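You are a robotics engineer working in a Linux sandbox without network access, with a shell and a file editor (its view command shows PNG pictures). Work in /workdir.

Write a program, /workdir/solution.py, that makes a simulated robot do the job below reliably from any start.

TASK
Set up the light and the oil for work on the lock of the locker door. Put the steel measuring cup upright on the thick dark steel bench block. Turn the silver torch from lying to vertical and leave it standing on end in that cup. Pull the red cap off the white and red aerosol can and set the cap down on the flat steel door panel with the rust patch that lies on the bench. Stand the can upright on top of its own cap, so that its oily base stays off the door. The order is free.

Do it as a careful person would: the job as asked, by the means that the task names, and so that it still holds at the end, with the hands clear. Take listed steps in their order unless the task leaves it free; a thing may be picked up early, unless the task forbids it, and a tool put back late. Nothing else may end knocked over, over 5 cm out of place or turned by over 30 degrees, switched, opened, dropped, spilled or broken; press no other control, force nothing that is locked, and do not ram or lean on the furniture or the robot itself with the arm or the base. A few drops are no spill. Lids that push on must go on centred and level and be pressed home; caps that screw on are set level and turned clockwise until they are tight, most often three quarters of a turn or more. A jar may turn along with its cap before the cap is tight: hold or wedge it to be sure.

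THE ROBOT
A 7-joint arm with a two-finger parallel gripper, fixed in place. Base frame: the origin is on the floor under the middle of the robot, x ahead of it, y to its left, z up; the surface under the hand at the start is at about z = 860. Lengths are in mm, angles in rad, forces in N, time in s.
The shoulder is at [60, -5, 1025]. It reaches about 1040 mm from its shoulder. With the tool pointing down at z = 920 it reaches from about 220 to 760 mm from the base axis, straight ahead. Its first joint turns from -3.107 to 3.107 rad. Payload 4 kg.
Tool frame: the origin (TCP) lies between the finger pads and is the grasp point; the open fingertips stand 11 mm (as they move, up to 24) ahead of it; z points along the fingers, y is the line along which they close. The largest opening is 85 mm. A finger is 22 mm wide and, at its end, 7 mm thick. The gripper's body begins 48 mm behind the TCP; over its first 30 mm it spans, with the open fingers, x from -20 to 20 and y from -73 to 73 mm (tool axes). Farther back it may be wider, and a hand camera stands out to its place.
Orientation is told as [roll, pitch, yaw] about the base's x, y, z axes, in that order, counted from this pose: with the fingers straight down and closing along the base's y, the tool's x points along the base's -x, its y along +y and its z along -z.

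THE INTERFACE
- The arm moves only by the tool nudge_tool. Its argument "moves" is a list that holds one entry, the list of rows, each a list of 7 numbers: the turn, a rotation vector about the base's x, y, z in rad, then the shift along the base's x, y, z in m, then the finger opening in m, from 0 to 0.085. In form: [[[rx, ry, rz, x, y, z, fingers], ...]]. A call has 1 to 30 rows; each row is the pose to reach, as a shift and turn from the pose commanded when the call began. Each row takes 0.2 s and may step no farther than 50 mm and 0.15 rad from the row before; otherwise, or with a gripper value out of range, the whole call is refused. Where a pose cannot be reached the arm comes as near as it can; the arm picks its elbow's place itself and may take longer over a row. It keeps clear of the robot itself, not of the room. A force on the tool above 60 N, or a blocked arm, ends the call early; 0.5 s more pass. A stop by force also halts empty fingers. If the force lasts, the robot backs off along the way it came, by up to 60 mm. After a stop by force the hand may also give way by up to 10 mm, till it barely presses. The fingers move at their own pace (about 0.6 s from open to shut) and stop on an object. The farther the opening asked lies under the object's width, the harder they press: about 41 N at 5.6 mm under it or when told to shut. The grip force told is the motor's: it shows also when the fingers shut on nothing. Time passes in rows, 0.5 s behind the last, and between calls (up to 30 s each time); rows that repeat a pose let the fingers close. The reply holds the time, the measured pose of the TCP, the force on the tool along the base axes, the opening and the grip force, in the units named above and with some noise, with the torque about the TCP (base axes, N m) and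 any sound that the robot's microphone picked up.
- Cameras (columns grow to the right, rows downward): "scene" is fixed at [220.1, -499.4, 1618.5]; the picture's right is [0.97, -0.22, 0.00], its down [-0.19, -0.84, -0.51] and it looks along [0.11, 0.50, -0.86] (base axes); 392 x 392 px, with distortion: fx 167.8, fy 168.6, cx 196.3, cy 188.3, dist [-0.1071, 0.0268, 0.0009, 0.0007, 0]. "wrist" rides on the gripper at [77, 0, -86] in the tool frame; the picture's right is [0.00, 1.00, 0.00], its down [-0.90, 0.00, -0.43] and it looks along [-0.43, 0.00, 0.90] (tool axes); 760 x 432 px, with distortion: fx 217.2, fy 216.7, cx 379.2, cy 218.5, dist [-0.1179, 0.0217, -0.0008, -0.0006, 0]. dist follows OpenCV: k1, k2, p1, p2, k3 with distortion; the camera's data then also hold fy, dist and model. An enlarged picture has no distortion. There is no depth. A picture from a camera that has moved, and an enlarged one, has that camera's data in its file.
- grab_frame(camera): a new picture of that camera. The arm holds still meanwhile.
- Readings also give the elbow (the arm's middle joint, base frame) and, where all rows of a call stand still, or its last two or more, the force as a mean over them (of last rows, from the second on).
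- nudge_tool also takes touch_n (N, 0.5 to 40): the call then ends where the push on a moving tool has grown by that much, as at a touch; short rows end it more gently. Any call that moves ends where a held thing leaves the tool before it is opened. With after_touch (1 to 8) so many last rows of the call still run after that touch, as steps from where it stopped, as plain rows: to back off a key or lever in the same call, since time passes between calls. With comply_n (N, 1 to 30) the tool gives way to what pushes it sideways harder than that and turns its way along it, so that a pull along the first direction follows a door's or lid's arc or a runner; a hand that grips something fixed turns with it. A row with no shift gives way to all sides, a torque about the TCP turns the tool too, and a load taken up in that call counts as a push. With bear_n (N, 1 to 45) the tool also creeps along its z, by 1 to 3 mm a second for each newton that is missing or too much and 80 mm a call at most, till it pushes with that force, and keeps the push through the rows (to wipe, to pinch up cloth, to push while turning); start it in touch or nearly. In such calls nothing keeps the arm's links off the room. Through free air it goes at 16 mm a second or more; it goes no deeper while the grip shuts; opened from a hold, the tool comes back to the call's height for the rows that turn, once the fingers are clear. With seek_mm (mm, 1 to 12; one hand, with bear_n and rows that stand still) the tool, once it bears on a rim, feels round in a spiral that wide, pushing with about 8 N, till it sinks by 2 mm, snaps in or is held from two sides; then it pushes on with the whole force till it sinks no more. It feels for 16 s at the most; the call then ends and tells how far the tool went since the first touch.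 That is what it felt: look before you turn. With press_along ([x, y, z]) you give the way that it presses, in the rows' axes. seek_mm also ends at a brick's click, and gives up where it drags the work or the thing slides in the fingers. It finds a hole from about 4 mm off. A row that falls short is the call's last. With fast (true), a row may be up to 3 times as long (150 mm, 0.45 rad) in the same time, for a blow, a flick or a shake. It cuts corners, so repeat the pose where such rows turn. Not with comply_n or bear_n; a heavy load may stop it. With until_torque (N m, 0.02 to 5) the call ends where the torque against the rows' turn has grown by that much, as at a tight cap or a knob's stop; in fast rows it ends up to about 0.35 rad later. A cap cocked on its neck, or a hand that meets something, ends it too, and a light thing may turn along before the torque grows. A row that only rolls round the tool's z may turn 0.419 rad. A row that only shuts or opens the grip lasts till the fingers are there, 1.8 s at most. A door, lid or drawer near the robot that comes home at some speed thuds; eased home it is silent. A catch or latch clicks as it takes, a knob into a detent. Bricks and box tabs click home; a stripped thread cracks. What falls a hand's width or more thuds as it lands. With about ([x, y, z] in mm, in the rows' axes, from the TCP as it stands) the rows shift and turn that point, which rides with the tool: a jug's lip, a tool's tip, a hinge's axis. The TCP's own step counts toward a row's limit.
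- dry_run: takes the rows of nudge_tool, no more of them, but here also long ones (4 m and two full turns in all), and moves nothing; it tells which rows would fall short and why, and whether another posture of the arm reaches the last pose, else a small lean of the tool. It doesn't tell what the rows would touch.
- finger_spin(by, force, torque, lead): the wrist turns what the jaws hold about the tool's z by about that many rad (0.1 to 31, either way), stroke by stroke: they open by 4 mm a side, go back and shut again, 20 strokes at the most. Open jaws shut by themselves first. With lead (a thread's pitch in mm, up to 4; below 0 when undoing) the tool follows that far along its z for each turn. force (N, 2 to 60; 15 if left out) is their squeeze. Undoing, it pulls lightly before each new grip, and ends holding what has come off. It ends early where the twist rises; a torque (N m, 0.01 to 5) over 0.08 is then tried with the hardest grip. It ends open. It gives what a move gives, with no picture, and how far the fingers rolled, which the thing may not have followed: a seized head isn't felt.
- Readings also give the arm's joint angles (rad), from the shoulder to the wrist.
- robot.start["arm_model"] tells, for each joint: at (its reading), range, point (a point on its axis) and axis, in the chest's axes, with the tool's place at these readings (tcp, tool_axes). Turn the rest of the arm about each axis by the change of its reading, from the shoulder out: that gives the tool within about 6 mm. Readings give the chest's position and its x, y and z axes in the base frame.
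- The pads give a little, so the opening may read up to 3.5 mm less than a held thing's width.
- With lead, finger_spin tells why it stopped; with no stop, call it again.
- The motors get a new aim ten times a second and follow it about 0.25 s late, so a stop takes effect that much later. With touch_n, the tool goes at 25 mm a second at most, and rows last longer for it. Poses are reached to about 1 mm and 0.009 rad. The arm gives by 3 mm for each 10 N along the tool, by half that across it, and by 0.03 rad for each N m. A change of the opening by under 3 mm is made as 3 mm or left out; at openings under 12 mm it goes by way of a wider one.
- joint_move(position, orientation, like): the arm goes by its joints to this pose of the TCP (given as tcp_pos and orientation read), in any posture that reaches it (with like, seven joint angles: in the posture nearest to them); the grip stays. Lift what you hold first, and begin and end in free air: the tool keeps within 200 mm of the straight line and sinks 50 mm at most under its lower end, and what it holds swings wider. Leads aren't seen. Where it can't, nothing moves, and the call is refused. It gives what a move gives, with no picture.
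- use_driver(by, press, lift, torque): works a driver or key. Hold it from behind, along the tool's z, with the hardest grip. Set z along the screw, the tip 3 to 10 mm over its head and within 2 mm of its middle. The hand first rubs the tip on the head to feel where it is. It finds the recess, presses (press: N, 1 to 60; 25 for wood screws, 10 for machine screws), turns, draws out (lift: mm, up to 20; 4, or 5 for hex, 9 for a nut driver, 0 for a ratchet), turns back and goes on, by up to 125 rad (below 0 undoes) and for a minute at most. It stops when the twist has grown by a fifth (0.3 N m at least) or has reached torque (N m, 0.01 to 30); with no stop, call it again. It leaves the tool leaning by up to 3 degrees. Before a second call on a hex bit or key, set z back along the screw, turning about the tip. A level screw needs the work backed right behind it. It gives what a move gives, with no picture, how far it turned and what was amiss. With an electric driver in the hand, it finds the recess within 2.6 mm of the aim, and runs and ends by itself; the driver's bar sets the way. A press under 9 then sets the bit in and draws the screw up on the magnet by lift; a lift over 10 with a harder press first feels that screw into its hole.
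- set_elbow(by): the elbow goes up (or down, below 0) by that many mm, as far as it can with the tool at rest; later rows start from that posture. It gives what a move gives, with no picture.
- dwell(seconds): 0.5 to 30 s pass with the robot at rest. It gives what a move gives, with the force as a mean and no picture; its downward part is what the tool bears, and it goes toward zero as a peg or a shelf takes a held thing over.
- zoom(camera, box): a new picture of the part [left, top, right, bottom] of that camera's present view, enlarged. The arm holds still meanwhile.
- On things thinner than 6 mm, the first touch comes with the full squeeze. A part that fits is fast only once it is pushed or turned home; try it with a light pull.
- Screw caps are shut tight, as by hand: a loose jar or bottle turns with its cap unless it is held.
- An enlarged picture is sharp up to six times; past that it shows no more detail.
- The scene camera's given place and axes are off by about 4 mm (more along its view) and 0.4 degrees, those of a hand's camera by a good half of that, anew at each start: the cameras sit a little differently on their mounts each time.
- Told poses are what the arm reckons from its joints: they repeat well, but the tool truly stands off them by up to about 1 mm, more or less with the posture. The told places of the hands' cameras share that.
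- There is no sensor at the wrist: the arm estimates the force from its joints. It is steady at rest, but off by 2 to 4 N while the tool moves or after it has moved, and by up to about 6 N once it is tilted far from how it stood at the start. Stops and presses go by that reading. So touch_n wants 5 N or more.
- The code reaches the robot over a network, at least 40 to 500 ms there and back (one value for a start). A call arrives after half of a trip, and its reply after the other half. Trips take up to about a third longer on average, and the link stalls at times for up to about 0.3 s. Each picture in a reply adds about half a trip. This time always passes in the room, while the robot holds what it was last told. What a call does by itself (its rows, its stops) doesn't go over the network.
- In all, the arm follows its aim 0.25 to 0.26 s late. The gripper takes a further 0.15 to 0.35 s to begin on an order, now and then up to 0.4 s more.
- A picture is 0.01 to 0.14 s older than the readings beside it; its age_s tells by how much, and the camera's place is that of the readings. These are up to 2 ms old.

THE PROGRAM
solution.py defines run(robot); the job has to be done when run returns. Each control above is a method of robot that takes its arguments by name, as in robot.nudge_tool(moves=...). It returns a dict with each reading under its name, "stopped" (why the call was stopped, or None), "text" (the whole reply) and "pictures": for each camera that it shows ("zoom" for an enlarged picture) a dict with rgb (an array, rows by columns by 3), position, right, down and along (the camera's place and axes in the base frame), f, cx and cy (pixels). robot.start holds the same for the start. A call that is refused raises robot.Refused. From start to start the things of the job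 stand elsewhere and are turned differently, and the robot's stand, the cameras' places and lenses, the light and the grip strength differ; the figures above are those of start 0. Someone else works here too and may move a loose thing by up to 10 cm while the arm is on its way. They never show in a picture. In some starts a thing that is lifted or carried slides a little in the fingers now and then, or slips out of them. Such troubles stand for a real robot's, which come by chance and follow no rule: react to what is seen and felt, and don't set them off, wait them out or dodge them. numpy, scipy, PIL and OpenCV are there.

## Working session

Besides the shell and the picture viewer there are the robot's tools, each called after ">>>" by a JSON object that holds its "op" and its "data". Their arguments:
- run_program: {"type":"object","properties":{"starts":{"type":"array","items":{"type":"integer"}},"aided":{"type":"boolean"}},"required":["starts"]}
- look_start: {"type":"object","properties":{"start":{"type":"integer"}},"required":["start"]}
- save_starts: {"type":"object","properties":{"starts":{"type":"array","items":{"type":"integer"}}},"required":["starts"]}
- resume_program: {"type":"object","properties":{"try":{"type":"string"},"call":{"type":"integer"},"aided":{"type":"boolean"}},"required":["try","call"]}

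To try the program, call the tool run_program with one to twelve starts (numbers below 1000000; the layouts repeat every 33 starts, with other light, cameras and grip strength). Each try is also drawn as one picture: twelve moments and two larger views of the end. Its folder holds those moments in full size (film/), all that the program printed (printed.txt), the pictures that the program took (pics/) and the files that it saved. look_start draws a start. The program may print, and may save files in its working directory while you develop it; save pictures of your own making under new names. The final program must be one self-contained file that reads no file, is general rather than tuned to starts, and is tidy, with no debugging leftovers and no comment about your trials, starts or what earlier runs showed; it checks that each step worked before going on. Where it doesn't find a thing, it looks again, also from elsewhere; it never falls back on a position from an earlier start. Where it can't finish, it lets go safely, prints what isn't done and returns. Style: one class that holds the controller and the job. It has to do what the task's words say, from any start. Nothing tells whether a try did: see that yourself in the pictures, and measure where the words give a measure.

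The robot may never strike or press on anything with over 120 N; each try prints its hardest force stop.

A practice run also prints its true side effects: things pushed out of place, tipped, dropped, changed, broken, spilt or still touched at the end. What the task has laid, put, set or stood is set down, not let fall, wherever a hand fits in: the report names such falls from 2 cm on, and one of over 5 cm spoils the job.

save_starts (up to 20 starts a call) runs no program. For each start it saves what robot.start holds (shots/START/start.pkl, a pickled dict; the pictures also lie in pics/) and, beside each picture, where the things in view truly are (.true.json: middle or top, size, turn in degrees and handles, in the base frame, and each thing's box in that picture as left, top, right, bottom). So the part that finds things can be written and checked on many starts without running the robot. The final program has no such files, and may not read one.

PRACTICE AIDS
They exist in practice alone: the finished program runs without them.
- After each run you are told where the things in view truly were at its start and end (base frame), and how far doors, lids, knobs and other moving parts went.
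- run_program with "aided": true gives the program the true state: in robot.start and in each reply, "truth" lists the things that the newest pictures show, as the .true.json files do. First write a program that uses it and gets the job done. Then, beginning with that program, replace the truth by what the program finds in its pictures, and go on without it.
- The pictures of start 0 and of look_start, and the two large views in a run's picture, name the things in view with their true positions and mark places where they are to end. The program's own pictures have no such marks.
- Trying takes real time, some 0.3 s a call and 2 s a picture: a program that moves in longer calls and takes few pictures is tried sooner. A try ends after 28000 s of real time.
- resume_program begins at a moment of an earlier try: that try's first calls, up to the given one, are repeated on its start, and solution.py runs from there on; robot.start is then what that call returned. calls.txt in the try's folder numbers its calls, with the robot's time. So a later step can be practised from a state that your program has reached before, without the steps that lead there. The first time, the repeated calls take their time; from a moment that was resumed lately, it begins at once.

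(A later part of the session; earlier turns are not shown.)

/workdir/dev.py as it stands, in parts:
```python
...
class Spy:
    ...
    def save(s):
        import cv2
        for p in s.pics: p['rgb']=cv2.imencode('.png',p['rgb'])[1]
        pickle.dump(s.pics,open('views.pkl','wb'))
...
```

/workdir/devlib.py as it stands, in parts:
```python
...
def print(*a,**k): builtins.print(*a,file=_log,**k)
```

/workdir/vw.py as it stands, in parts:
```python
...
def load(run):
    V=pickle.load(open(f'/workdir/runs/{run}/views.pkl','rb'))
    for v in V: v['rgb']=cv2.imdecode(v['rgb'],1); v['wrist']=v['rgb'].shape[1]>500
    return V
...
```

View /tmp/ends042.png

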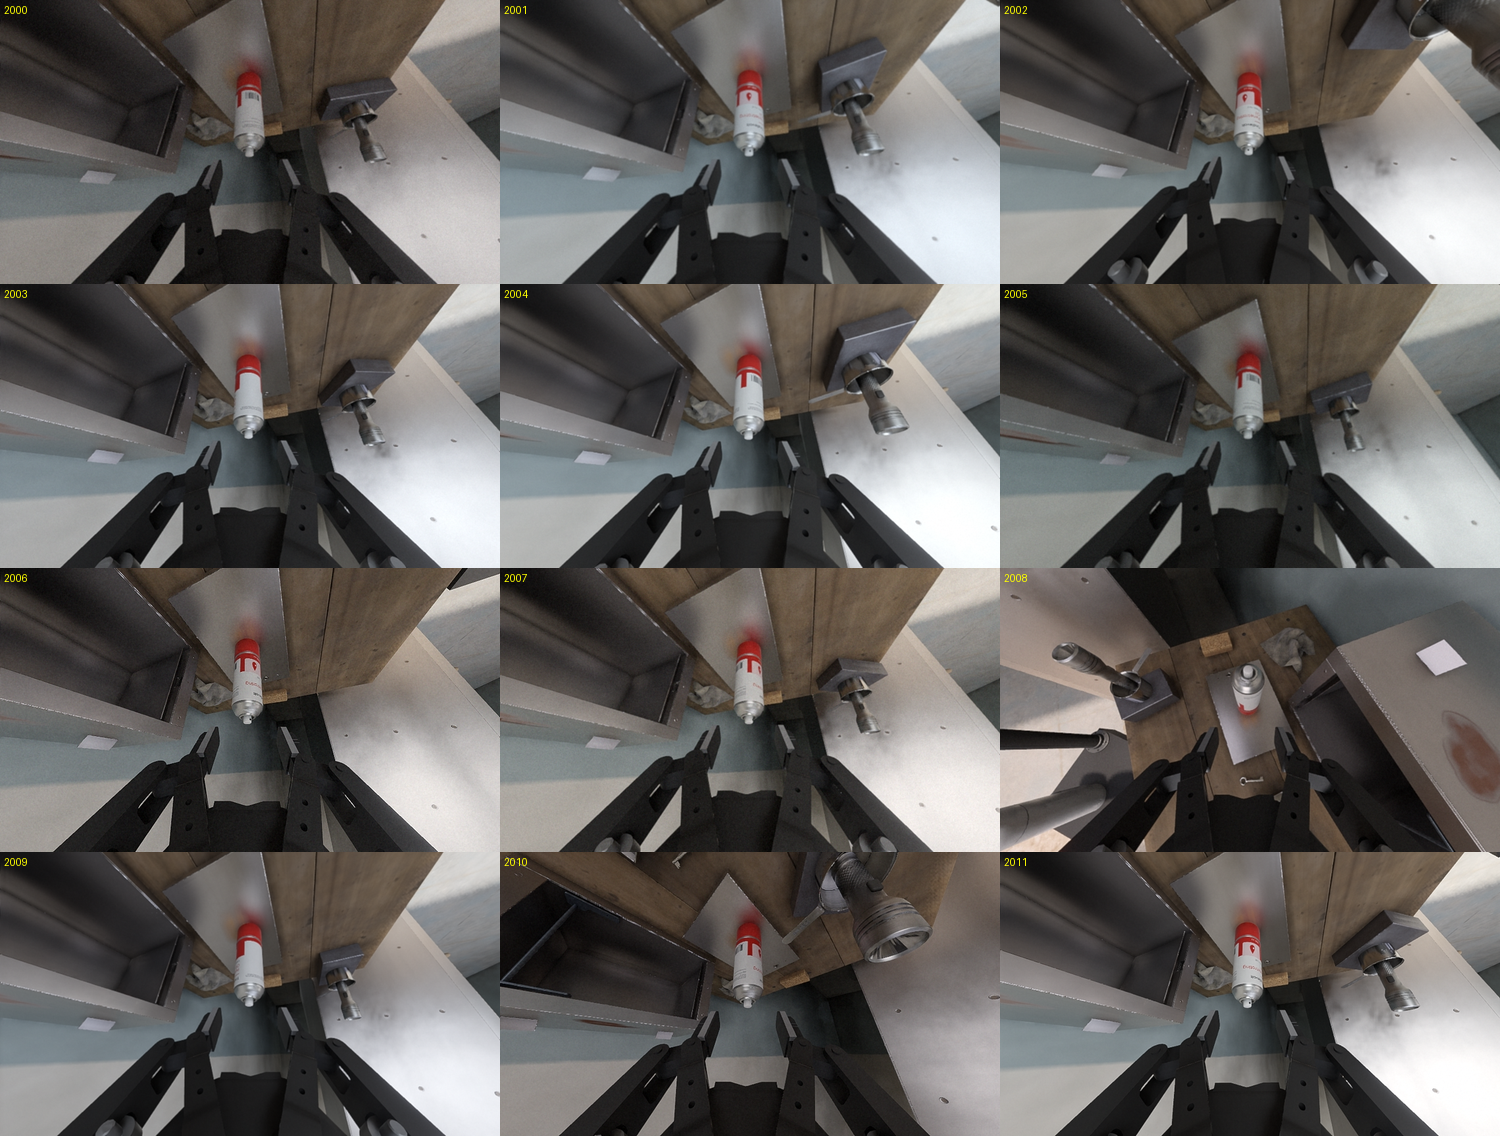

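```bash
cd /workdir && cp solution.py core_042.py && python3 - <<'E'
import glob
from PIL import Image
F=sorted(glob.glob('runs/042_start2006/pics/*_zoom.png'))
a=Image.open(F[-2]).convert('RGB').resize((700,398)); b=Image.open(sorted(glob.glob('runs/042_start2006/film/*'))[-1]).convert('RGB')
M=Image.new('RGB',(1340,400)); M.paste(a,(0,0)); M.paste(b,(700,0)); M.save('/tmp/e2006.png')
E
```

```text
(no output)
```

View /tmp/e2006.png

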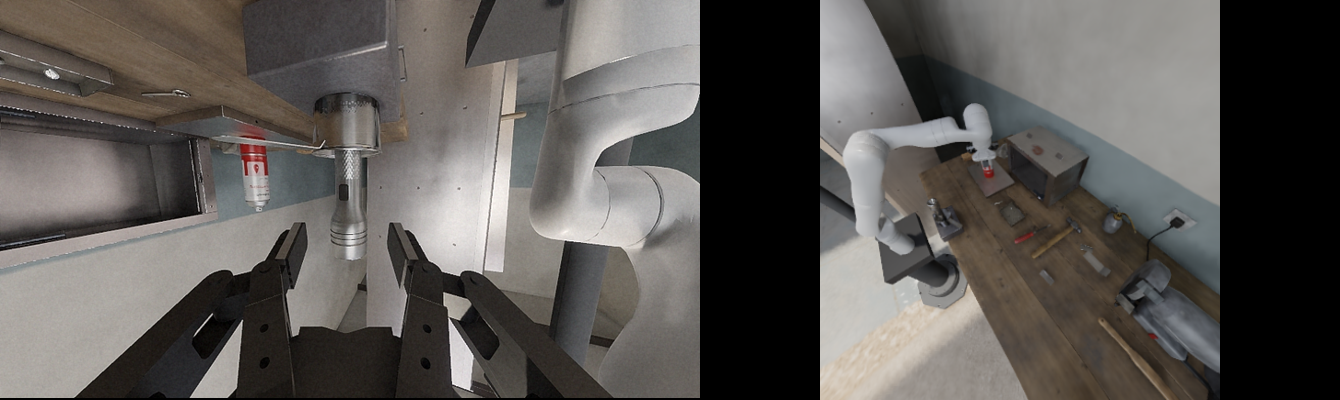

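>>> {"op": "run_program", "data": {"starts": [2012,2013,2014,2015,2016,2017,2018,2019,2020,2021,2022]}}

```text
start 2012: the program ran to its end; ended at 191 s after 111 calls; force stops 0; side effects: none; picture: runs/043_start2012/film.png
truly, at the start (base frame, mm): measuring cup middle [464.0, 112.0, 886.0], turned 119.0 degrees; steel bench block middle [170.0, 540.0, 885.0], turned -57.0 degrees; torch middle [628.0, 19.0, 882.0], turned -179.0 degrees; penetrating oil can middle [311.0, 245.0, 941.0], turned 137.0 degrees; locker box door panel middle [466.0, 574.0, 870.0], turned -47.0 degrees; lid middle [311.0, 245.0, 1013.0], turned 137.0 degrees
truly, at the end (base frame, mm): measuring cup middle [166.0, 584.0, 936.0], turned 94.0 degrees; steel bench block middle [170.0, 540.0, 885.0], turned -57.0 degrees; torch middle [171.0, 538.0, 997.0], turned 129.0 degrees; penetrating oil can middle [490.0, 547.0, 1006.0], turned -166.0 degrees; locker box door panel middle [466.0, 574.0, 870.0], turned -47.0 degrees; lid middle [489.0, 547.0, 903.0], turned 137.0 degrees; locker box door stop middle [619.0, 630.0, 985.0], turned to 40.0 degrees (shut -45.0, open 60.0); spare locker key middle [562.0, 371.0, 862.0], turned 25.0 degrees; left fixing tab middle [709.0, 667.0, 1125.0], turned to 50.0 degrees (shut 0.0, open 60.0); hinge screw middle [618.0, 320.0, 865.0], turned -25.0 degrees; hinge screw middle [651.0, 349.0, 865.0], turned -105.0 degrees; hinge screw middle [669.0, 322.0, 865.0], turned 55.0 degrees; screw tray middle [661.0, 308.0, 869.0], turned -45.0 degrees; locker box hinge middle [805.0, 445.0, 985.0], turned to 0.0 degrees (shut 0.0, open 95.0); right fixing tab middle [871.0, 504.0, 1125.0], turned to 50.0 degrees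 (shut 0.0, open 60.0); steel locker box middle [804.0, 596.0, 987.0], turned -45.0 degrees
truly, parts that move: locker box door stop turns from -45 (shut) to 60 (open) degrees: 40 at the start, 40 to 40 on the way, 40 at the end; left fixing tab turns from 0 (shut) to 60 (open) degrees: 50 at the start, 50 to 50 on the way, 50 at the end; locker box hinge turns from 0 (shut) to 95 (open) degrees: 0 at the start, 0 to 0 on the way, 0 at the end; locker box door lock barrel turns from 0 (shut) to 360 (open) degrees: -0 at the start, -0 to -0 on the way, 0 at the end; right fixing tab turns from 0 (shut) to 60 (open) degrees: 50 at the start, 50 to 50 on the way, 50 at the end

start 2013: the program ran to its end; ended at 256 s after 126 calls; force stops 0; side effects: none; picture: runs/043_start2013/film.png
truly, at the start (base frame, mm): measuring cup middle [434.0, -324.0, 886.0], turned 158.0 degrees; steel bench block middle [408.0, 73.0, 885.0], turned 57.0 degrees; torch middle [359.0, -523.0, 882.0], turned 73.0 degrees; penetrating oil can middle [418.0, -86.0, 941.0], turned -134.0 degrees; locker box door panel middle [685.0, 76.0, 870.0], turned -92.0 degrees; lid middle [418.0, -86.0, 1013.0], turned -134.0 degrees
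truly, at the end (base frame, mm): measuring cup middle [443.0, 49.0, 936.0], turned -33.0 degrees; steel bench block middle [408.0, 73.0, 885.0], turned 57.0 degrees; torch middle [407.0, 72.0, 997.0], turned 92.0 degrees; penetrating oil can middle [686.0, 76.0, 1006.0], turned -143.0 degrees; locker box door panel middle [685.0, 76.0, 870.0], turned -92.0 degrees; lid middle [686.0, 75.0, 903.0], turned -117.0 degrees; locker box door stop middle [833.0, 8.0, 985.0], turned to 40.0 degrees (shut -45.0, open 60.0); left fixing tab middle [922.0, -30.0, 1125.0], turned to 50.0 degrees (shut 0.0, open 60.0); spare locker key middle [610.0, -135.0, 862.0], turned -20.0 degrees; locker box hinge middle [834.0, -255.0, 985.0], turned to 0.0 degrees (shut 0.0, open 95.0); screw tray middle [635.0, -250.0, 869.0], turned -90.0 degrees; steel locker box middle [940.0, -148.0, 987.0], turned -90.0 degrees
truly, parts that move: locker box hinge turns from 0 (shut) to 95 (open) degrees: 0 at the start, 0 to 0 on the way, 0 at the end; locker box door stop turns from -45 (shut) to 60 (open) degrees: 40 at the start, 40 to 40 on the way, 40 at the end; middle bench drawer slides from 0 (shut) to 320 (open) mm: 0 at the start, 0 to 0 on the way, 0 at the end; left bench drawer slides from 0 (shut) to 320 (open) mm: 0 at the start, 0 to 0 on the way, 0 at the end; locker box door lock barrel turns from 0 (shut) to 360 (open) degrees: -0 at the start, -0 to -0 on the way, -0 at the end; right bench drawer slides from 0 (shut) to 320 (open) mm: 0 at the start, 0 to 0 on the way, 0 at the end; left fixing tab turns from 0 (shut) to 60 (open) degrees: 50 at the start, 50 to 50 on the way, 50 at the end
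move: the cup has left the fingers

start 2014: the program ran to its end; ended at 517 s after 291 calls; force stops 0; side effects: thinning cup tipped; picture: runs/043_start2014/film.png
truly, at the start (base frame, mm): measuring cup middle [574.0, 85.0, 886.0], turned -159.0 degrees; steel bench block middle [227.0, 537.0, 885.0], turned -46.0 degrees; torch middle [751.0, -24.0, 882.0], turned 126.0 degrees; penetrating oil can middle [504.0, 237.0, 941.0], turned 72.0 degrees; locker box door panel middle [501.0, 539.0, 870.0], turned -47.0 degrees; lid middle [504.0, 237.0, 1013.0], turned 72.0 degrees
truly, at the end (base frame, mm): measuring cup middle [564.0, 362.0, 902.0], turned 126.0 degrees; steel bench block middle [227.0, 537.0, 885.0], turned -46.0 degrees; torch middle [751.0, -24.0, 882.0], turned 126.0 degrees; penetrating oil can middle [502.0, 537.0, 1006.0], turned 136.0 degrees; locker box door panel middle [501.0, 539.0, 870.0], turned -47.0 degrees; lid middle [502.0, 538.0, 903.0], turned 92.0 degrees; locker box door stop middle [654.0, 595.0, 985.0], turned to 40.0 degrees (shut -45.0, open 60.0); left fixing tab middle [744.0, 631.0, 1125.0], turned to 50.0 degrees (shut 0.0, open 60.0); spare locker key middle [597.0, 336.0, 862.0], turned 25.0 degrees; locker box hinge middle [840.0, 409.0, 985.0], turned to 0.0 degrees (shut 0.0, open 95.0); screw tray middle [696.0, 273.0, 869.0], turned -45.0 degrees; right fixing tab middle [907.0, 469.0, 1125.0], turned to 50.0 degrees (shut 0.0, open 60.0); steel locker box middle [840.0, 560.0, 987.0], turned -45.0 degrees
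truly, parts that move: locker box hinge turns from 0 (shut) to 95 (open) degrees: 0 at the start, 0 to 0 on the way, 0 at the end; middle bench drawer slides from 0 (shut) to 320 (open) mm: 0 at the start, 0 to 0 on the way, 0 at the end; locker box door stop turns from -45 (shut) to 60 (open) degrees: 40 at the start, 40 to 40 on the way, 40 at the end; left bench drawer slides from 0 (shut) to 320 (open) mm: 0 at the start, 0 to 0 on the way, 0 at the end; locker box door lock barrel turns from 0 (shut) to 360 (open) degrees: -0 at the start, -0 to -0 on the way, 0 at the end; left fixing tab turns from 0 (shut) to 60 (open) degrees: 50 at the start, 50 to 50 on the way, 50 at the end; right fixing tab turns from 0 (shut) to 60 (open) degrees: 50 at the start, 50 to 50 on the way, 50 at the end
move: the cup has left the fingers
move: the fingers cannot get round the cup
move: the fingers cannot get round the cup
move: the fingers cannot get round the cup
move: the fingers cannot get round the cup
move: the fingers cannot get round the cup
Not done: the cup does not stand on the block.
Not done: the torch does not stand on the cup.

start 2015: the program ran to its end; ended at 194 s after 110 calls; force stops 0; side effects: none; picture: runs/043_start2015/film.png
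truly, at the start (base frame, mm): measuring cup middle [511.0, 148.0, 886.0], turned -65.0 degrees; steel bench block middle [124.0, 544.0, 885.0], turned -118.0 degrees; torch middle [794.0, -176.0, 882.0], turned 44.0 degrees; penetrating oil can middle [409.0, 253.0, 941.0], turned -62.0 degrees; locker box door panel middle [466.0, 574.0, 870.0], turned -47.0 degrees; lid middle [409.0, 253.0, 1013.0], turned -62.0 degrees
truly, at the end (base frame, mm): measuring cup middle [141.0, 583.0, 936.0], turned 67.0 degrees; steel bench block middle [124.0, 544.0, 885.0], turned -118.0 degrees; torch middle [126.0, 543.0, 997.0], turned 149.0 degrees; penetrating oil can middle [491.0, 548.0, 1006.0], turned 0.0 degrees; locker box door panel middle [466.0, 574.0, 870.0], turned -47.0 degrees; lid middle [491.0, 549.0, 903.0], turned -58.0 degrees; locker box door stop middle [619.0, 630.0, 985.0], turned to 40.0 degrees (shut -45.0, open 60.0); left fixing tab middle [709.0, 666.0, 1125.0], turned to 50.0 degrees (shut 0.0, open 60.0); spare locker key middle [562.0, 371.0, 862.0], turned 25.0 degrees; locker box hinge middle [805.0, 444.0, 985.0], turned to 0.0 degrees (shut 0.0, open 95.0); hinge screw middle [619.0, 320.0, 865.0], turned -25.0 degrees; hinge screw middle [651.0, 348.0, 865.0], turned -105.0 degrees; screw tray middle [661.0, 308.0, 869.0], turned -45.0 degrees; right fixing tab middle [871.0, 504.0, 1125.0], turned to 50.0 degrees (shut 0.0, open 60.0); steel locker box middle [805.0, 595.0, 987.0], turned -45.0 degrees; screwdriver middle [787.0, 213.0, 872.0], turned 35.0 degrees
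truly, parts that move: locker box door stop turns from -45 (shut) to 60 (open) degrees: 40 at the start, 40 to 40 on the way, 40 at the end; middle bench drawer slides from 0 (shut) to 320 (open) mm: 0 at the start, 0 to 0 on the way, 0 at the end; left bench drawer slides from 0 (shut) to 320 (open) mm: 0 at the start, 0 to 0 on the way, 0 at the end; locker box hinge turns from 0 (shut) to 95 (open) degrees: 0 at the start, 0 to 0 on the way, 0 at the end; locker box door lock barrel turns from 0 (shut) to 360 (open) degrees: -0 at the start, -0 to -0 on the way, 0 at the end; left fixing tab turns from 0 (shut) to 60 (open) degrees: 50 at the start, 50 to 50 on the way, 50 at the end; vice jaw slides from 0 (shut) to 80 (open) mm: 0 at the start, 0 to 0 on the way, 0 at the end; vice screw bar turns from 0 (shut) to 200 (open) degrees: 0 at the start, 0 to 0 on the way, 0 at the end

start 2016: the program ran to its end; ended at 264 s after 151 calls; force stops 0; side effects: none; picture: runs/043_start2016/film.png
truly, at the start (base frame, mm): measuring cup middle [524.0, 108.0, 886.0], turned -147.0 degrees; steel bench block middle [153.0, 464.0, 885.0], turned 42.0 degrees; torch middle [649.0, -89.0, 882.0], turned 99.0 degrees; penetrating oil can middle [438.0, 224.0, 941.0], turned 25.0 degrees; locker box door panel middle [501.0, 539.0, 870.0], turned -47.0 degrees; lid middle [438.0, 224.0, 1013.0], turned 25.0 degrees
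truly, at the end (base frame, mm): measuring cup middle [171.0, 502.0, 936.0], turned 65.0 degrees; steel bench block middle [153.0, 464.0, 885.0], turned 42.0 degrees; torch middle [152.0, 461.0, 997.0], turned 103.0 degrees; penetrating oil can middle [501.0, 540.0, 1006.0], turned 98.0 degrees; locker box door panel middle [501.0, 539.0, 870.0], turned -47.0 degrees; lid middle [501.0, 541.0, 903.0], turned 68.0 degrees; locker box door stop middle [654.0, 595.0, 985.0], turned to 40.0 degrees (shut -45.0, open 60.0); spare locker key middle [597.0, 336.0, 862.0], turned 25.0 degrees; left fixing tab middle [744.0, 631.0, 1125.0], turned to 50.0 degrees (shut 0.0, open 60.0); screw tray middle [696.0, 273.0, 869.0], turned -45.0 degrees; locker box hinge middle [840.0, 409.0, 985.0], turned to 0.0 degrees (shut 0.0, open 95.0); right fixing tab middle [907.0, 469.0, 1125.0], turned to 50.0 degrees (shut 0.0, open 60.0); steel locker box middle [840.0, 560.0, 987.0], turned -45.0 degrees
truly, parts that move: middle bench drawer slides from 0 (shut) to 320 (open) mm: 0 at the start, 0 to 0 on the way, 0 at the end; locker box door stop turns from -45 (shut) to 60 (open) degrees: 40 at the start, 40 to 40 on the way, 40 at the end; left bench drawer slides from 0 (shut) to 320 (open) mm: 0 at the start, 0 to 0 on the way, 0 at the end; locker box hinge turns from 0 (shut) to 95 (open) degrees: 0 at the start, 0 to 0 on the way, 0 at the end; left fixing tab turns from 0 (shut) to 60 (open) degrees: 50 at the start, 50 to 50 on the way, 50 at the end; locker box door lock barrel turns from 0 (shut) to 360 (open) degrees: -0 at the start, -0 to -0 on the way, -0 at the end; right fixing tab turns from 0 (shut) to 60 (open) degrees: 50 at the start, 50 to 50 on the way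, 50 at the end; locker box door lock bolt slides from 0 (shut) to 11 (open) mm: -0 at the start, -0 to -0 on the way, -0 at the end
move: the cup has left the fingers
move: the torch has left the fingers

start 2017: the program ran to its end; ended at 216 s after 125 calls; force stops 0; side effects: none; picture: runs/043_start2017/film.png
truly, at the start (base frame, mm): measuring cup middle [499.0, 121.0, 886.0], turned 43.0 degrees; steel bench block middle [183.0, 554.0, 885.0], turned 148.0 degrees; torch middle [631.0, -32.0, 882.0], turned 65.0 degrees; penetrating oil can middle [412.0, 212.0, 941.0], turned 173.0 degrees; locker box door panel middle [501.0, 539.0, 870.0], turned -47.0 degrees; lid middle [412.0, 212.0, 1013.0], turned 173.0 degrees
truly, at the end (base frame, mm): measuring cup middle [182.0, 595.0, 936.0], turned 92.0 degrees; steel bench block middle [183.0, 554.0, 885.0], turned 148.0 degrees; torch middle [185.0, 551.0, 997.0], turned 143.0 degrees; penetrating oil can middle [502.0, 541.0, 1006.0], turned -118.0 degrees; locker box door panel middle [501.0, 539.0, 870.0], turned -47.0 degrees; lid middle [501.0, 541.0, 903.0], turned -178.0 degrees; locker box door stop middle [654.0, 594.0, 985.0], turned to 40.0 degrees (shut -45.0, open 60.0); spare locker key middle [597.0, 336.0, 862.0], turned 25.0 degrees; left fixing tab middle [744.0, 631.0, 1125.0], turned to 50.0 degrees (shut 0.0, open 60.0); screw tray middle [697.0, 272.0, 869.0], turned -45.0 degrees; locker box hinge middle [840.0, 409.0, 985.0], turned to 0.0 degrees (shut 0.0, open 95.0); right fixing tab middle [907.0, 468.0, 1125.0], turned to 50.0 degrees (shut 0.0, open 60.0); steel locker box middle [840.0, 560.0, 987.0], turned -45.0 degrees
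truly, parts that move: middle bench drawer slides from 0 (shut) to 320 (open) mm: 0 at the start, 0 to 0 on the way, 0 at the end; left bench drawer slides from 0 (shut) to 320 (open) mm: 0 at the start, 0 to 0 on the way, 0 at the end; locker box door stop turns from -45 (shut) to 60 (open) degrees: 40 at the start, 40 to 40 on the way, 40 at the end; left fixing tab turns from 0 (shut) to 60 (open) degrees: 50 at the start, 50 to 50 on the way, 50 at the end; locker box hinge turns from 0 (shut) to 95 (open) degrees: 0 at the start, 0 to 0 on the way, 0 at the end; locker box door lock barrel turns from 0 (shut) to 360 (open) degrees: -0 at the start, -0 to -0 on the way, 0 at the end; right bench drawer slides from 0 (shut) to 320 (open) mm: 0 at the start, 0 to 0 on the way, 0 at the end; right fixing tab turns from 0 (shut) to 60 (open) degrees: 50 at the start, 50 to 50 on the way, 50 at the end

start 2018: the program ran to its end; ended at 542 s after 226 calls; force stops 0; side effects: torch on the floor; picture: runs/043_start2018/film.png
truly, at the start (base frame, mm): measuring cup middle [499.0, 105.0, 886.0], turned -101.0 degrees; steel bench block middle [172.0, 493.0, 885.0], turned -104.0 degrees; torch middle [784.0, -166.0, 882.0], turned -58.0 degrees; penetrating oil can middle [416.0, 217.0, 941.0], turned 3.0 degrees; locker box door panel middle [466.0, 504.0, 870.0], turned -47.0 degrees; lid middle [416.0, 217.0, 1013.0], turned 3.0 degrees
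truly, at the end (base frame, mm): measuring cup middle [192.0, 530.0, 936.0], turned 63.0 degrees; steel bench block middle [172.0, 493.0, 885.0], turned -104.0 degrees; penetrating oil can middle [468.0, 504.0, 1006.0], turned 68.0 degrees; locker box door panel middle [466.0, 504.0, 870.0], turned -47.0 degrees; lid middle [467.0, 504.0, 903.0], turned 51.0 degrees; locker box door stop middle [619.0, 559.0, 985.0], turned to 40.0 degrees (shut -45.0, open 60.0); sanding block middle [261.0, 686.0, 875.0], turned 40.0 degrees; left fixing tab middle [709.0, 596.0, 1125.0], turned to 50.0 degrees (shut 0.0, open 60.0); spare locker key middle [562.0, 301.0, 862.0], turned 25.0 degrees; cotton rag middle [532.0, 790.0, 873.0], its own corners [[536.0, 794.0, 861.0], [622.0, 801.0, 861.0], [580.0, 745.0, 865.0], [409.0, 762.0, 862.0]], 43% lying open
truly, parts that move: locker box door stop turns from -45 (shut) to 60 (open) degrees: 40 at the start, 40 to 40 on the way, 40 at the end; left fixing tab turns from 0 (shut) to 60 (open) degrees: 50 at the start, 50 to 50 on the way, 50 at the end; middle bench drawer slides from 0 (shut) to 320 (open) mm: 0 at the start, 0 to 0 on the way, 0 at the end; locker box hinge turns from 0 (shut) to 95 (open) degrees: 0 at the start, 0 to 0 on the way, 0 at the end; left bench drawer slides from 0 (shut) to 320 (open) mm: 0 at the start, 0 to 0 on the way, 0 at the end; locker box door lock barrel turns from 0 (shut) to 360 (open) degrees: -0 at the start, -0 to -0 on the way, 0 at the end; right fixing tab turns from 0 (shut) to 60 (open) degrees: 50 at the start, 50 to 50 on the way, 50 at the end; right bench drawer slides from 0 (shut) to 320 (open) mm: 0 at the start, 0 to 0 on the way, 0 at the end
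move: the cap does not come off
move: the torch has left the fingers
move: there is no grip for the torch
move: the torch is nowhere to be seen
move: there is no grip for the torch
move: the torch is nowhere to be seen
Not done: the torch does not stand on the cup.

start 2019: the program ran to its end; ended at 179 s after 111 calls; force stops 0; side effects: none; picture: runs/043_start2019/film.png
truly, at the start (base frame, mm): measuring cup middle [486.0, 270.0, 886.0], turned -128.0 degrees; steel bench block middle [195.0, 495.0, 885.0], turned 180.0 degrees; torch middle [707.0, -17.0, 882.0], turned -143.0 degrees; penetrating oil can middle [316.0, 352.0, 941.0], turned 75.0 degrees; locker box door panel middle [466.0, 645.0, 870.0], turned -47.0 degrees; lid middle [316.0, 352.0, 1013.0], turned 75.0 degrees
truly, at the end (base frame, mm): measuring cup middle [217.0, 531.0, 936.0], turned 60.0 degrees; steel bench block middle [195.0, 495.0, 885.0], turned 180.0 degrees; torch middle [194.0, 495.0, 997.0], turned 140.0 degrees; penetrating oil can middle [451.0, 582.0, 1006.0], turned 48.0 degrees; locker box door panel middle [466.0, 645.0, 870.0], turned -47.0 degrees; lid middle [451.0, 582.0, 903.0], turned 64.0 degrees; spare locker key middle [562.0, 442.0, 862.0], turned 25.0 degrees; locker box door stop middle [619.0, 701.0, 985.0], turned to 40.0 degrees (shut -45.0, open 60.0); screw tray middle [661.0, 379.0, 869.0], turned -45.0 degrees; left fixing tab middle [709.0, 737.0, 1125.0], turned to 50.0 degrees (shut 0.0, open 60.0); locker box hinge middle [805.0, 516.0, 985.0], turned to 0.0 degrees (shut 0.0, open 95.0); right fixing tab middle [871.0, 575.0, 1125.0], turned to 50.0 degrees (shut 0.0, open 60.0); steel locker box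 middle [804.0, 666.0, 987.0], turned -45.0 degrees; screwdriver middle [787.0, 284.0, 872.0], turned 35.0 degrees
truly, parts that move: left bench drawer slides from 0 (shut) to 320 (open) mm: 0 at the start, 0 to 0 on the way, 0 at the end; middle bench drawer slides from 0 (shut) to 320 (open) mm: 0 at the start, 0 to 0 on the way, 0 at the end; locker box door stop turns from -45 (shut) to 60 (open) degrees: 40 at the start, 40 to 40 on the way, 40 at the end; left fixing tab turns from 0 (shut) to 60 (open) degrees: 50 at the start, 50 to 50 on the way, 50 at the end; locker box hinge turns from 0 (shut) to 95 (open) degrees: 0 at the start, 0 to 0 on the way, 0 at the end; right fixing tab turns from 0 (shut) to 60 (open) degrees: 50 at the start, 50 to 50 on the way, 50 at the end; locker box door lock barrel turns from 0 (shut) to 360 (open) degrees: -0 at the start, -0 to -0 on the way, 0 at the end; bent end of the strip turns from 0 (shut) to 60 (open) degrees: 35 at the start, 35 to 35 on the way, 35 at the end

start 2020: the program ran to its end; ended at 188 s after 113 calls; force stops 0; side effects: none; picture: runs/043_start2020/film.png
truly, at the start (base frame, mm): measuring cup middle [548.0, 183.0, 886.0], turned -130.0 degrees; steel bench block middle [267.0, 403.0, 885.0], turned 29.0 degrees; torch middle [759.0, -97.0, 882.0], turned 125.0 degrees; penetrating oil can middle [429.0, 277.0, 941.0], turned 23.0 degrees; locker box door panel middle [501.0, 610.0, 870.0], turned -47.0 degrees; lid middle [429.0, 277.0, 1013.0], turned 23.0 degrees
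truly, at the end (base frame, mm): measuring cup middle [297.0, 433.0, 936.0], turned 47.0 degrees; steel bench block middle [267.0, 403.0, 885.0], turned 29.0 degrees; torch middle [270.0, 401.0, 997.0], turned 144.0 degrees; penetrating oil can middle [487.0, 548.0, 1006.0], turned 42.0 degrees; locker box door panel middle [501.0, 610.0, 870.0], turned -47.0 degrees; lid middle [486.0, 548.0, 903.0], turned 45.0 degrees; spare locker key middle [597.0, 407.0, 862.0], turned 25.0 degrees; locker box door stop middle [654.0, 665.0, 985.0], turned to 40.0 degrees (shut -45.0, open 60.0); left fixing tab middle [744.0, 702.0, 1125.0], turned to 50.0 degrees (shut 0.0, open 60.0); screw tray middle [696.0, 343.0, 869.0], turned -45.0 degrees; locker box hinge middle [840.0, 480.0, 985.0], turned to 0.0 degrees (shut 0.0, open 95.0); steel locker box middle [840.0, 631.0, 987.0], turned -45.0 degrees; screwdriver middle [822.0, 249.0, 872.0], turned 35.0 degrees
truly, parts that move: middle bench drawer slides from 0 (shut) to 320 (open) mm: 0 at the start, 0 to 0 on the way, 0 at the end; left bench drawer slides from 0 (shut) to 320 (open) mm: 0 at the start, 0 to 0 on the way, 0 at the end; locker box door lock barrel turns from 0 (shut) to 360 (open) degrees: -0 at the start, -0 to -0 on the way, 0 at the end; locker box door stop turns from -45 (shut) to 60 (open) degrees: 40 at the start, 40 to 40 on the way, 40 at the end; left fixing tab turns from 0 (shut) to 60 (open) degrees: 50 at the start, 50 to 50 on the way, 50 at the end; locker box hinge turns from 0 (shut) to 95 (open) degrees: 0 at the start, 0 to 0 on the way, 0 at the end; right fixing tab turns from 0 (shut) to 60 (open) degrees: 50 at the start, 50 to 50 on the way, 50 at the end; right bench drawer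 slides from 0 (shut) to 320 (open) mm: 0 at the start, 0 to 0 on the way, 0 at the end

start 2021: the program ran to its end; ended at 188 s after 113 calls; force stops 0; side effects: none; picture: runs/043_start2021/film.png
truly, at the start (base frame, mm): measuring cup middle [486.0, -231.0, 886.0], turned 8.0 degrees; steel bench block middle [582.0, 323.0, 885.0], turned -112.0 degrees; torch middle [464.0, -513.0, 882.0], turned 114.0 degrees; penetrating oil can middle [446.0, -52.0, 941.0], turned 74.0 degrees; locker box door panel middle [785.0, 76.0, 870.0], turned -92.0 degrees; lid middle [446.0, -52.0, 1013.0], turned 74.0 degrees
truly, at the end (base frame, mm): measuring cup middle [612.0, 352.0, 936.0], turned 45.0 degrees; steel bench block middle [582.0, 323.0, 885.0], turned -112.0 degrees; torch middle [583.0, 320.0, 997.0], turned 83.0 degrees; penetrating oil can middle [758.0, 42.0, 1006.0], turned 135.0 degrees; locker box door panel middle [785.0, 76.0, 870.0], turned -92.0 degrees; lid middle [758.0, 43.0, 903.0], turned 79.0 degrees; spare locker key middle [710.0, -135.0, 862.0], turned -20.0 degrees; locker box door stop middle [933.0, 8.0, 985.0], turned to 40.0 degrees (shut -45.0, open 60.0); hinge screw middle [714.0, -211.0, 865.0], turned -70.0 degrees; hinge screw middle [757.0, -214.0, 865.0], turned -150.0 degrees; left fixing tab middle [1022.0, -30.0, 1125.0], turned to 50.0 degrees (shut 0.0, open 60.0); hinge screw middle [751.0, -246.0, 865.0], turned 10.0 degrees; screw tray middle [735.0, -250.0, 869.0], turned -90.0 degrees; locker box hinge middle [934.0, -255.0, 985.0], turned to 0.0 degrees (shut 0.0, open 95.0); right fixing tab middle [1022.0, -260.0, 1125.0], turned to 50.0 degrees (shut 0.0, open 60.0);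 steel locker box middle [1040.0, -148.0, 987.0], turned -90.0 degrees
truly, parts that move: left bench drawer slides from 0 (shut) to 320 (open) mm: 0 at the start, 0 to 0 on the way, 0 at the end; middle bench drawer slides from 0 (shut) to 320 (open) mm: 0 at the start, 0 to 0 on the way, 0 at the end; locker box door stop turns from -45 (shut) to 60 (open) degrees: 40 at the start, 40 to 40 on the way, 40 at the end; left fixing tab turns from 0 (shut) to 60 (open) degrees: 50 at the start, 50 to 50 on the way, 50 at the end; locker box hinge turns from 0 (shut) to 95 (open) degrees: 0 at the start, 0 to 0 on the way, 0 at the end; locker box door lock barrel turns from 0 (shut) to 360 (open) degrees: -0 at the start, -0 to -0 on the way, 0 at the end; right bench drawer slides from 0 (shut) to 320 (open) mm: 0 at the start, 0 to 0 on the way, 0 at the end; right fixing tab turns from 0 (shut) to 60 (open) degrees: 50 at the start, 50 to 50 on the way, 50 at the end

start 2022: the program ran to its end; ended at 183 s after 120 calls; force stops 0; side effects: none; picture: runs/043_start2022/film.png
truly, at the start (base frame, mm): measuring cup middle [442.0, 146.0, 886.0], turned -117.0 degrees; steel bench block middle [191.0, 372.0, 885.0], turned 137.0 degrees; torch middle [684.0, 12.0, 882.0], turned -1.0 degrees; penetrating oil can middle [448.0, 359.0, 941.0], turned 138.0 degrees; locker box door panel middle [466.0, 574.0, 870.0], turned -47.0 degrees; lid middle [448.0, 359.0, 1013.0], turned 138.0 degrees
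truly, at the end (base frame, mm): measuring cup middle [225.0, 398.0, 936.0], turned 40.0 degrees; steel bench block middle [191.0, 372.0, 885.0], turned 137.0 degrees; torch middle [192.0, 373.0, 997.0], turned 151.0 degrees; penetrating oil can middle [490.0, 548.0, 1006.0], turned -179.0 degrees; locker box door panel middle [466.0, 574.0, 870.0], turned -47.0 degrees; lid middle [490.0, 548.0, 903.0], turned 138.0 degrees; locker box door stop middle [619.0, 630.0, 985.0], turned to 40.0 degrees (shut -45.0, open 60.0); left fixing tab middle [709.0, 667.0, 1125.0], turned to 50.0 degrees (shut 0.0, open 60.0); spare locker key middle [562.0, 371.0, 862.0], turned 25.0 degrees; locker box hinge middle [805.0, 445.0, 985.0], turned to 0.0 degrees (shut 0.0, open 95.0); screw tray middle [661.0, 308.0, 869.0], turned -45.0 degrees; right fixing tab middle [871.0, 504.0, 1125.0], turned to 50.0 degrees (shut 0.0, open 60.0); steel locker box middle [804.0, 596.0, 987.0], turned -45.0 degrees; screwdriver middle [787.0, 213.0, 872.0], turned 35.0 degrees
truly, parts that move: locker box door stop turns from -45 (shut) to 60 (open) degrees: 40 at the start, 40 to 40 on the way, 40 at the end; locker box hinge turns from 0 (shut) to 95 (open) degrees: 0 at the start, 0 to 0 on the way, 0 at the end; left fixing tab turns from 0 (shut) to 60 (open) degrees: 50 at the start, 50 to 50 on the way, 50 at the end; left bench drawer slides from 0 (shut) to 320 (open) mm: 0 at the start, 0 to 0 on the way, 0 at the end; middle bench drawer slides from 0 (shut) to 320 (open) mm: 0 at the start, 0 to 0 on the way, 0 at the end; right fixing tab turns from 0 (shut) to 60 (open) degrees: 50 at the start, 50 to 50 on the way, 50 at the end; locker box door lock barrel turns from 0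 (shut) to 360 (open) degrees: -0 at the start, -0 to -0 on the way, 0 at the end; right bench drawer slides from 0 (shut) to 320 (open) mm: 0 at the start, 0 to 0 on the way, 0 at the end
```

View /workdir/runs/043_start2018/film.png

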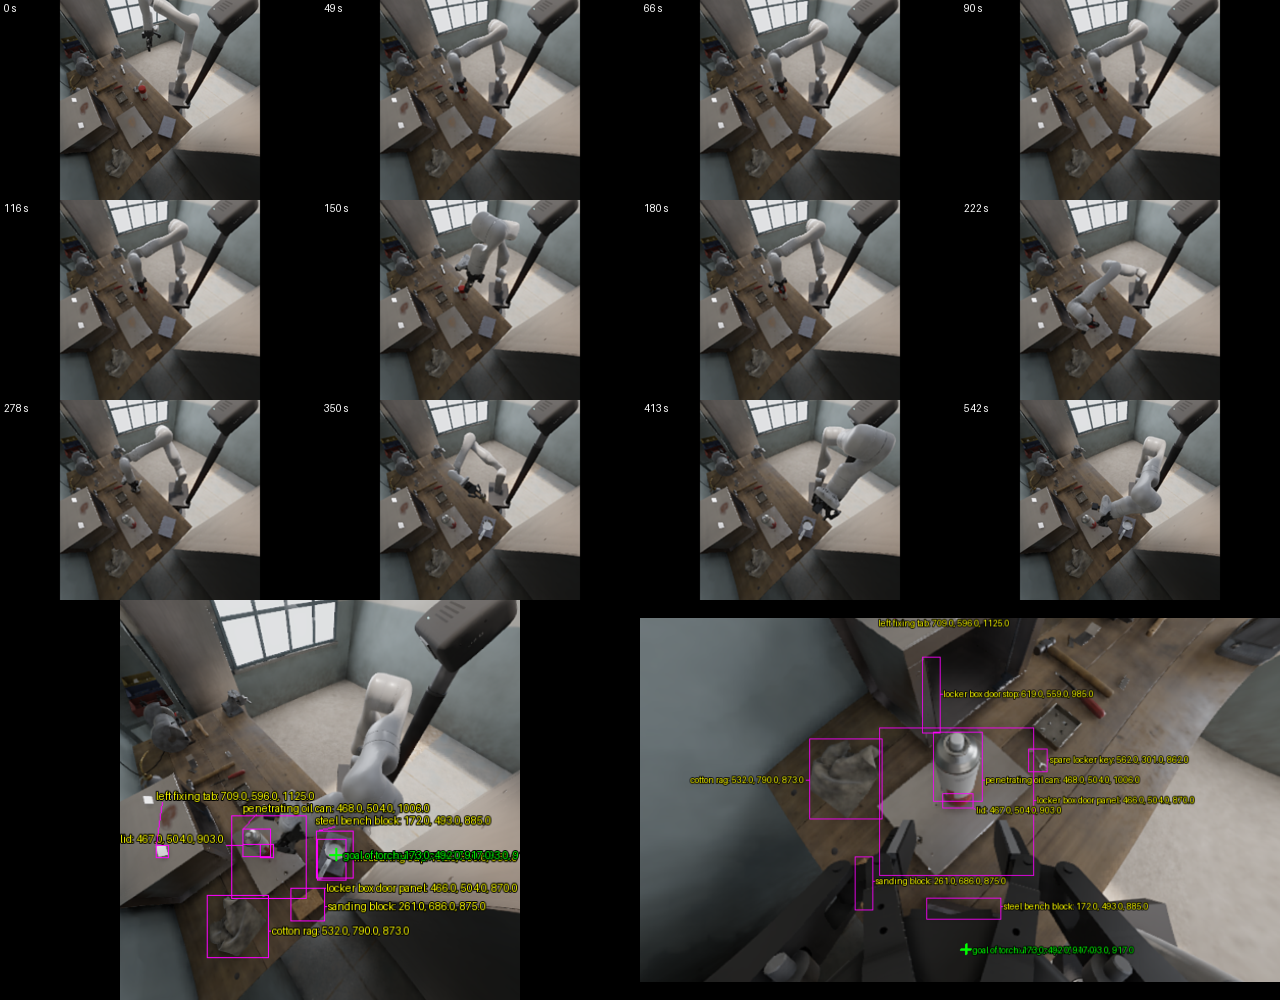

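```bash
cd /workdir && cat > camtrack.py <<'E'
# camera places of the pictures of an unaided try
import sys,glob,json,numpy as np
d=glob.glob('runs/%s'%sys.argv[1])[0]; a,b=int(sys.argv[2]),int(sys.argv[3])
for f in sorted(glob.glob(d+'/pics/*_zoom.json')):
    n=int(f.split('/')[-1][:3])
    if a<=n<=b:
        j=json.load(open(f)); print(n,np.round(j['position']).astype(int).tolist(),np.round(j['along'],1).tolist(),end=' | ')
E
ls runs/043_start2018/pics | grep -c png; ls runs/043_start2018/pics | tail -2; python3 camtrack.py 043_start2018 200 999; echo; awk '{printf "%s:%s:%s ", $1,$2,substr($4,1,4)}' runs/043_start2018/calls.txt | cut -d' ' -f175-
```

```text
68
266_zoom.json
266_zoom.png
202 [802, -235, 1079] [-0.1, 0.4, -0.9] | 204 [809, -231, 1032] [-0.1, 0.4, -0.9] | 208 [817, -230, 978] [-0.1, 0.4, -0.9] | 212 [816, -231, 1038] [-0.1, 0.4, -0.9] | 219 [362, 274, 1336] [0.0, -0.1, -1.0] | 221 [254, 417, 1336] [-0.1, -0.0, -1.0] | 225 [445, 135, 1336] [-0.0, -0.1, -1.0] | 228 [487, 458, 1336] [-0.1, -0.1, -1.0] | 230 [487, 308, 1336] [-0.1, -0.1, -1.0] | 233 [334, 448, 1337] [-0.1, -0.1, -1.0] | 235 [560, 139, 1337] [-0.1, -0.1, -1.0] | 238 [165, 530, 1336] [-0.1, -0.1, -1.0] | 240 [613, 276, 1336] [-0.1, -0.1, -1.0] | 244 [486, 459, 1337] [-0.1, -0.1, -1.0] | 246 [488, 307, 1335] [-0.1, -0.1, -1.0] | 248 [334, 449, 1337] [-0.1, -0.1, -1.0] | 251 [635, 224, 1336] [-0.1, -0.1, -1.0] | 254 [539, 393, 1337] [-0.1, -0.0, -1.0] | 256 [458, 264, 1337] [-0.1, -0.1, -1.0] | 258 [571, 92, 1336] [-0.1, -0.1, -1.0] | 260 [677, -18, 1336] [-0.1, -0.1, -1.0] | 263 [369, 414, 1336] [-0.1, -0.1, -1.0] | 266 [345, 506, 1268] [0.3, -0.0, -1.0] | 
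175:332.2:zoom 176:334.1:nudg 177:336.6:nudg 178:338.9:nudg 179:339.3:zoom 180:346.7:nudg 181:349.8:nudg 182:351.3:nudg 183:353.0:nudg 184:356.9:nudg 185:357.2:zoom 186:362.0:nudg 187:362.4:zoom 188:366.8:nudg 189:370.6:join 190:371.0:zoom 191:379.5:nudg 192:383.7:nudg 193:384.1:zoom 194:387.4:nudg 195:387.8:zoom 196:390.7:nudg 197:391.1:zoom 198:401.1:nudg 199:401.5:zoom 200:412.9:nudg 201:413.3:zoom 202:432.9:nudg 203:433.2:zoom 204:450.7:nudg 205:454.3:nudg 206:454.7:zoom 207:458.0:nudg 208:458.4:zoom 209:461.2:nudg 210:461.6:zoom 211:470.2:nudg 212:473.8:nudg 213:474.2:zoom 214:477.4:nudg 215:477.8:zoom 216:481.2:nudg 217:481.6:zoom 218:490.4:nudg 219:490.8:zoom 220:500.2:nudg 221:500.6:zoom 222:519.9:nudg 223:520.3:zoom 224:537.4:nudg 225:540.9:nudg 226:541.3:zoom 
```

```bash
cd /workdir && python3 - <<'E'
import glob
from PIL import Image,ImageDraw
d='runs/043_start2018/'
M=Image.new('RGB',(1400,800))
a=Image.open(glob.glob(d+'film/*350s.png')[0]).convert('RGB').crop((120,0,520,400)).crop((50,60,350,360)).resize((400,400),Image.LANCZOS); M.paste(a,(0,0))
a=Image.open(glob.glob(d+'film/*413s.png')[0]).convert('RGB').crop((120,0,520,400)).crop((50,60,350,360)).resize((400,400),Image.LANCZOS); M.paste(a,(0,400))
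for i,n in enumerate((212,219,221,225)):
    im=Image.open(d+'pics/%03d_zoom.png'%n).convert('RGB'); w,h=im.size
    im=im.crop((int(w*.145),0,int(w*.855),h)).resize((500,400),Image.LANCZOS); ImageDraw.Draw(im).text((4,4),str(n),fill=(255,255,0)); M.paste(im,(400+i%2*500,i//2*400))
M.save('/tmp/f18.png')
E
```

```text
(no output)
```

View /tmp/f18.png

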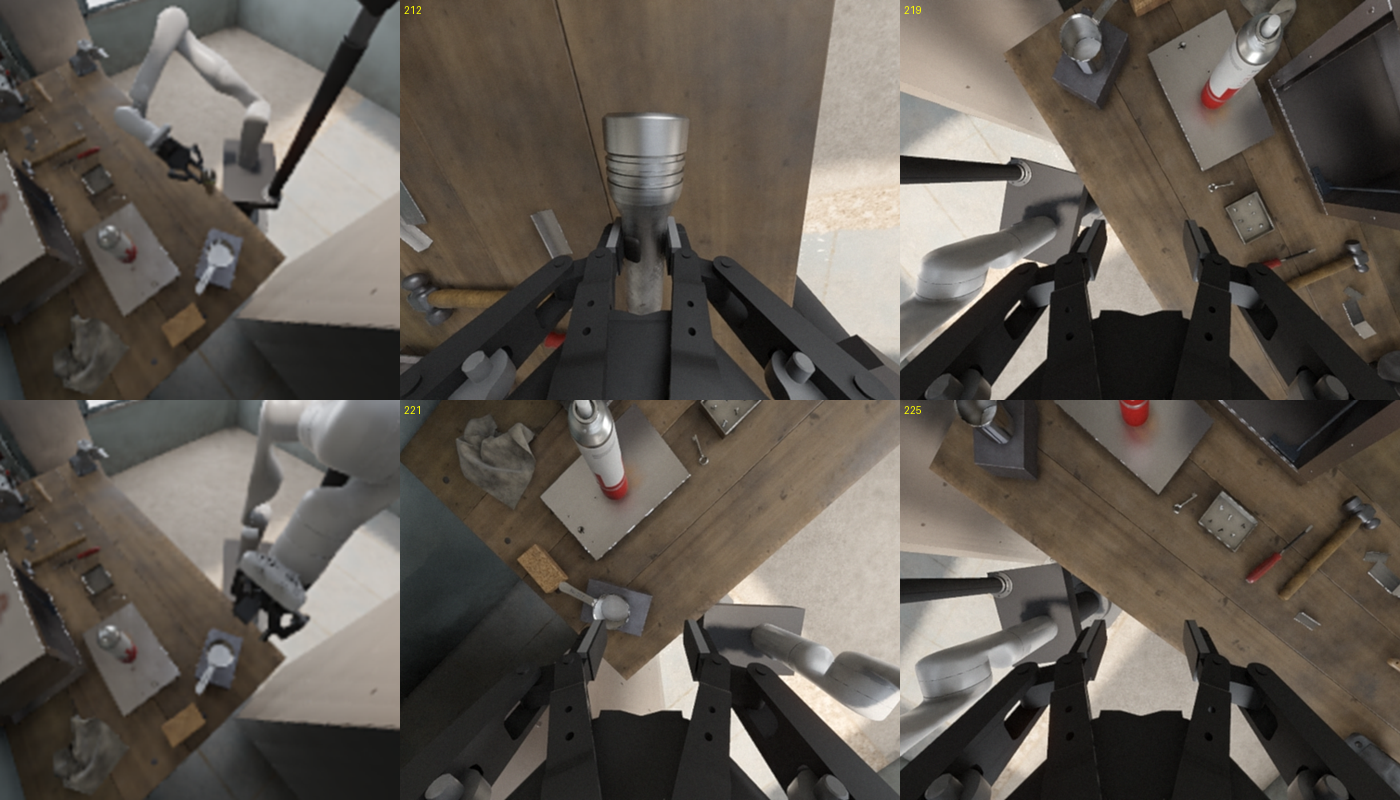

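```bash
cd /workdir && cat tipway.py; ls shots | tr '\n' ' '; python3 - <<'E'
import json,numpy as np
d='runs/043_start2018/pics/'
def ground(n,u,v,z=860):
    j=json.load(open(d+'%03d_zoom.json'%n))
    from PIL import Image
    w,h=Image.open(d+'%03d_zoom.png'%n).size
    u=int(w*.145)+u/500*(int(w*.855)-int(w*.145)); v=v/400*h
    r=np.array(j['along'])+np.array(j['right'])*(u-j['cx'])/j['f']+np.array(j['down'])*(v-j['cy'])/j['f']
    p=np.array(j['position']); return p+r*(z-p[2])/r[2]
b=np.array([.7071,.7071,0]); l=np.array([-.7071,.7071,0]); D=np.array([466,504,0])
for n,u,v in ((221,225,278),(221,480,70),(221,10,75),(219,105,50),(219,262,308),(225,30,68),(225,280,245)):
    p=ground(n,u,v); print(n,p.round(),'behind',((p-D)@b).round(),'left',((p-D)@l).round())
E
```

```text
import os; os.environ['OMP_NUM_THREADS']=os.environ['OPENBLAS_NUM_THREADS']='1'
from rp import *
import rp,pickle,cv2; cv2.setNumThreads(1)
from multiprocessing import Pool
_g=glob.glob; rp.glob.glob=lambda p:sorted(_g(p))[:6]
class Dry(Job):
    worst=0
    def go(s,p):
        s.tool=p
        if s.held: s.things[s.held]=p@s.in_hand
    def travel(s,g): s.go(s.clear_way(s.reachable(g))[-1])
    def look(s): pass
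    def spot(s,*a): return 0
def one(run):
    f='/tmp/sv_%s.pkl'%run
    if not os.path.exists(f):
        V=views_of(run); job,views=surveyed(V); w=views[-1]
        pickle.dump((job.things,job.walls,{k:w[k] for k in ('f','middle','size')},np.linalg.inv(w['tool'])@w['pose']),open(f,'wb'))
    job=Dry(Fake()); job.things,job.walls,job.view,job.eye=pickle.load(open(f,'rb')); t=job.things; job.homes=dict(t); job.gape=OPEN
    t['cap']=t['door']@shift(z=20); t['can']=t['cap']@shift(z=46); job.capped=False; job.placed={'cap','can'}; job.reply={'width':76}; job.opening=0
    home=t['cup']; out=[]
    for u in (0.1,0.45):
        s=''
        for rest in RESTS['cup'][1:]:
            for yaw in around(8):
                p=home[:2,3]*(1-u)+t['block'][:2,3]*u; job.held=None
                t['cup']=g=shift(*p,BENCH)@turn('Z',yaw+azimuth(p))@rest
                if min(distance_to(o,t[o],apply(g,POINTS['cup'])).min() for o in ('door','block','torch'))<0: s+='x'; continue
                plan=job.plan('cup',*job.goals_of('cup'))
                if not plan: s+='.'; continue
                job.held='cup'; job.in_hand=np.linalg.inv(plan[0]); job.go(job.reachable(shift(z=LIFT)@g@plan[0]))
                try:
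                    goal=job.carry('cup'); job.travel(shift(z=30)@t['block']@goal@plan[0]); s+='#' if joints_of(job.tool)[0]<1.6 else 'L'
                except RuntimeError: s+='W'
            s+=' '
        out.append(s)
    return run+' | '+' | '.join(out)
if __name__=='__main__':
    with Pool(2) as Q:
        for s in Q.imap(one,[d[5:] for d in sorted(_g('runs/034_start*'))]): print(s,flush=True)
0 1 10 11 12 13 14 15 16 17 18 19 2 20 21 22 23 24 25 26 27 28 29 3 30 31 32 4 5 6 7 8 9 221 [-41. 478. 860.] behind -377.0 left 339.0
221 [ 534. -141.  860.] behind -408.0 left -505.0
221 [ 486. 1016.  860.] behind 377.0 left 348.0
219 [-52. 478. 860.] behind -385.0 left 348.0
219 [503. -95. 860.] behind -397.0 left -449.0
225 [-51. 470. 860.] behind -389.0 left 341.0
225 [504. -71. 860.] behind -379.0 left -434.0
```

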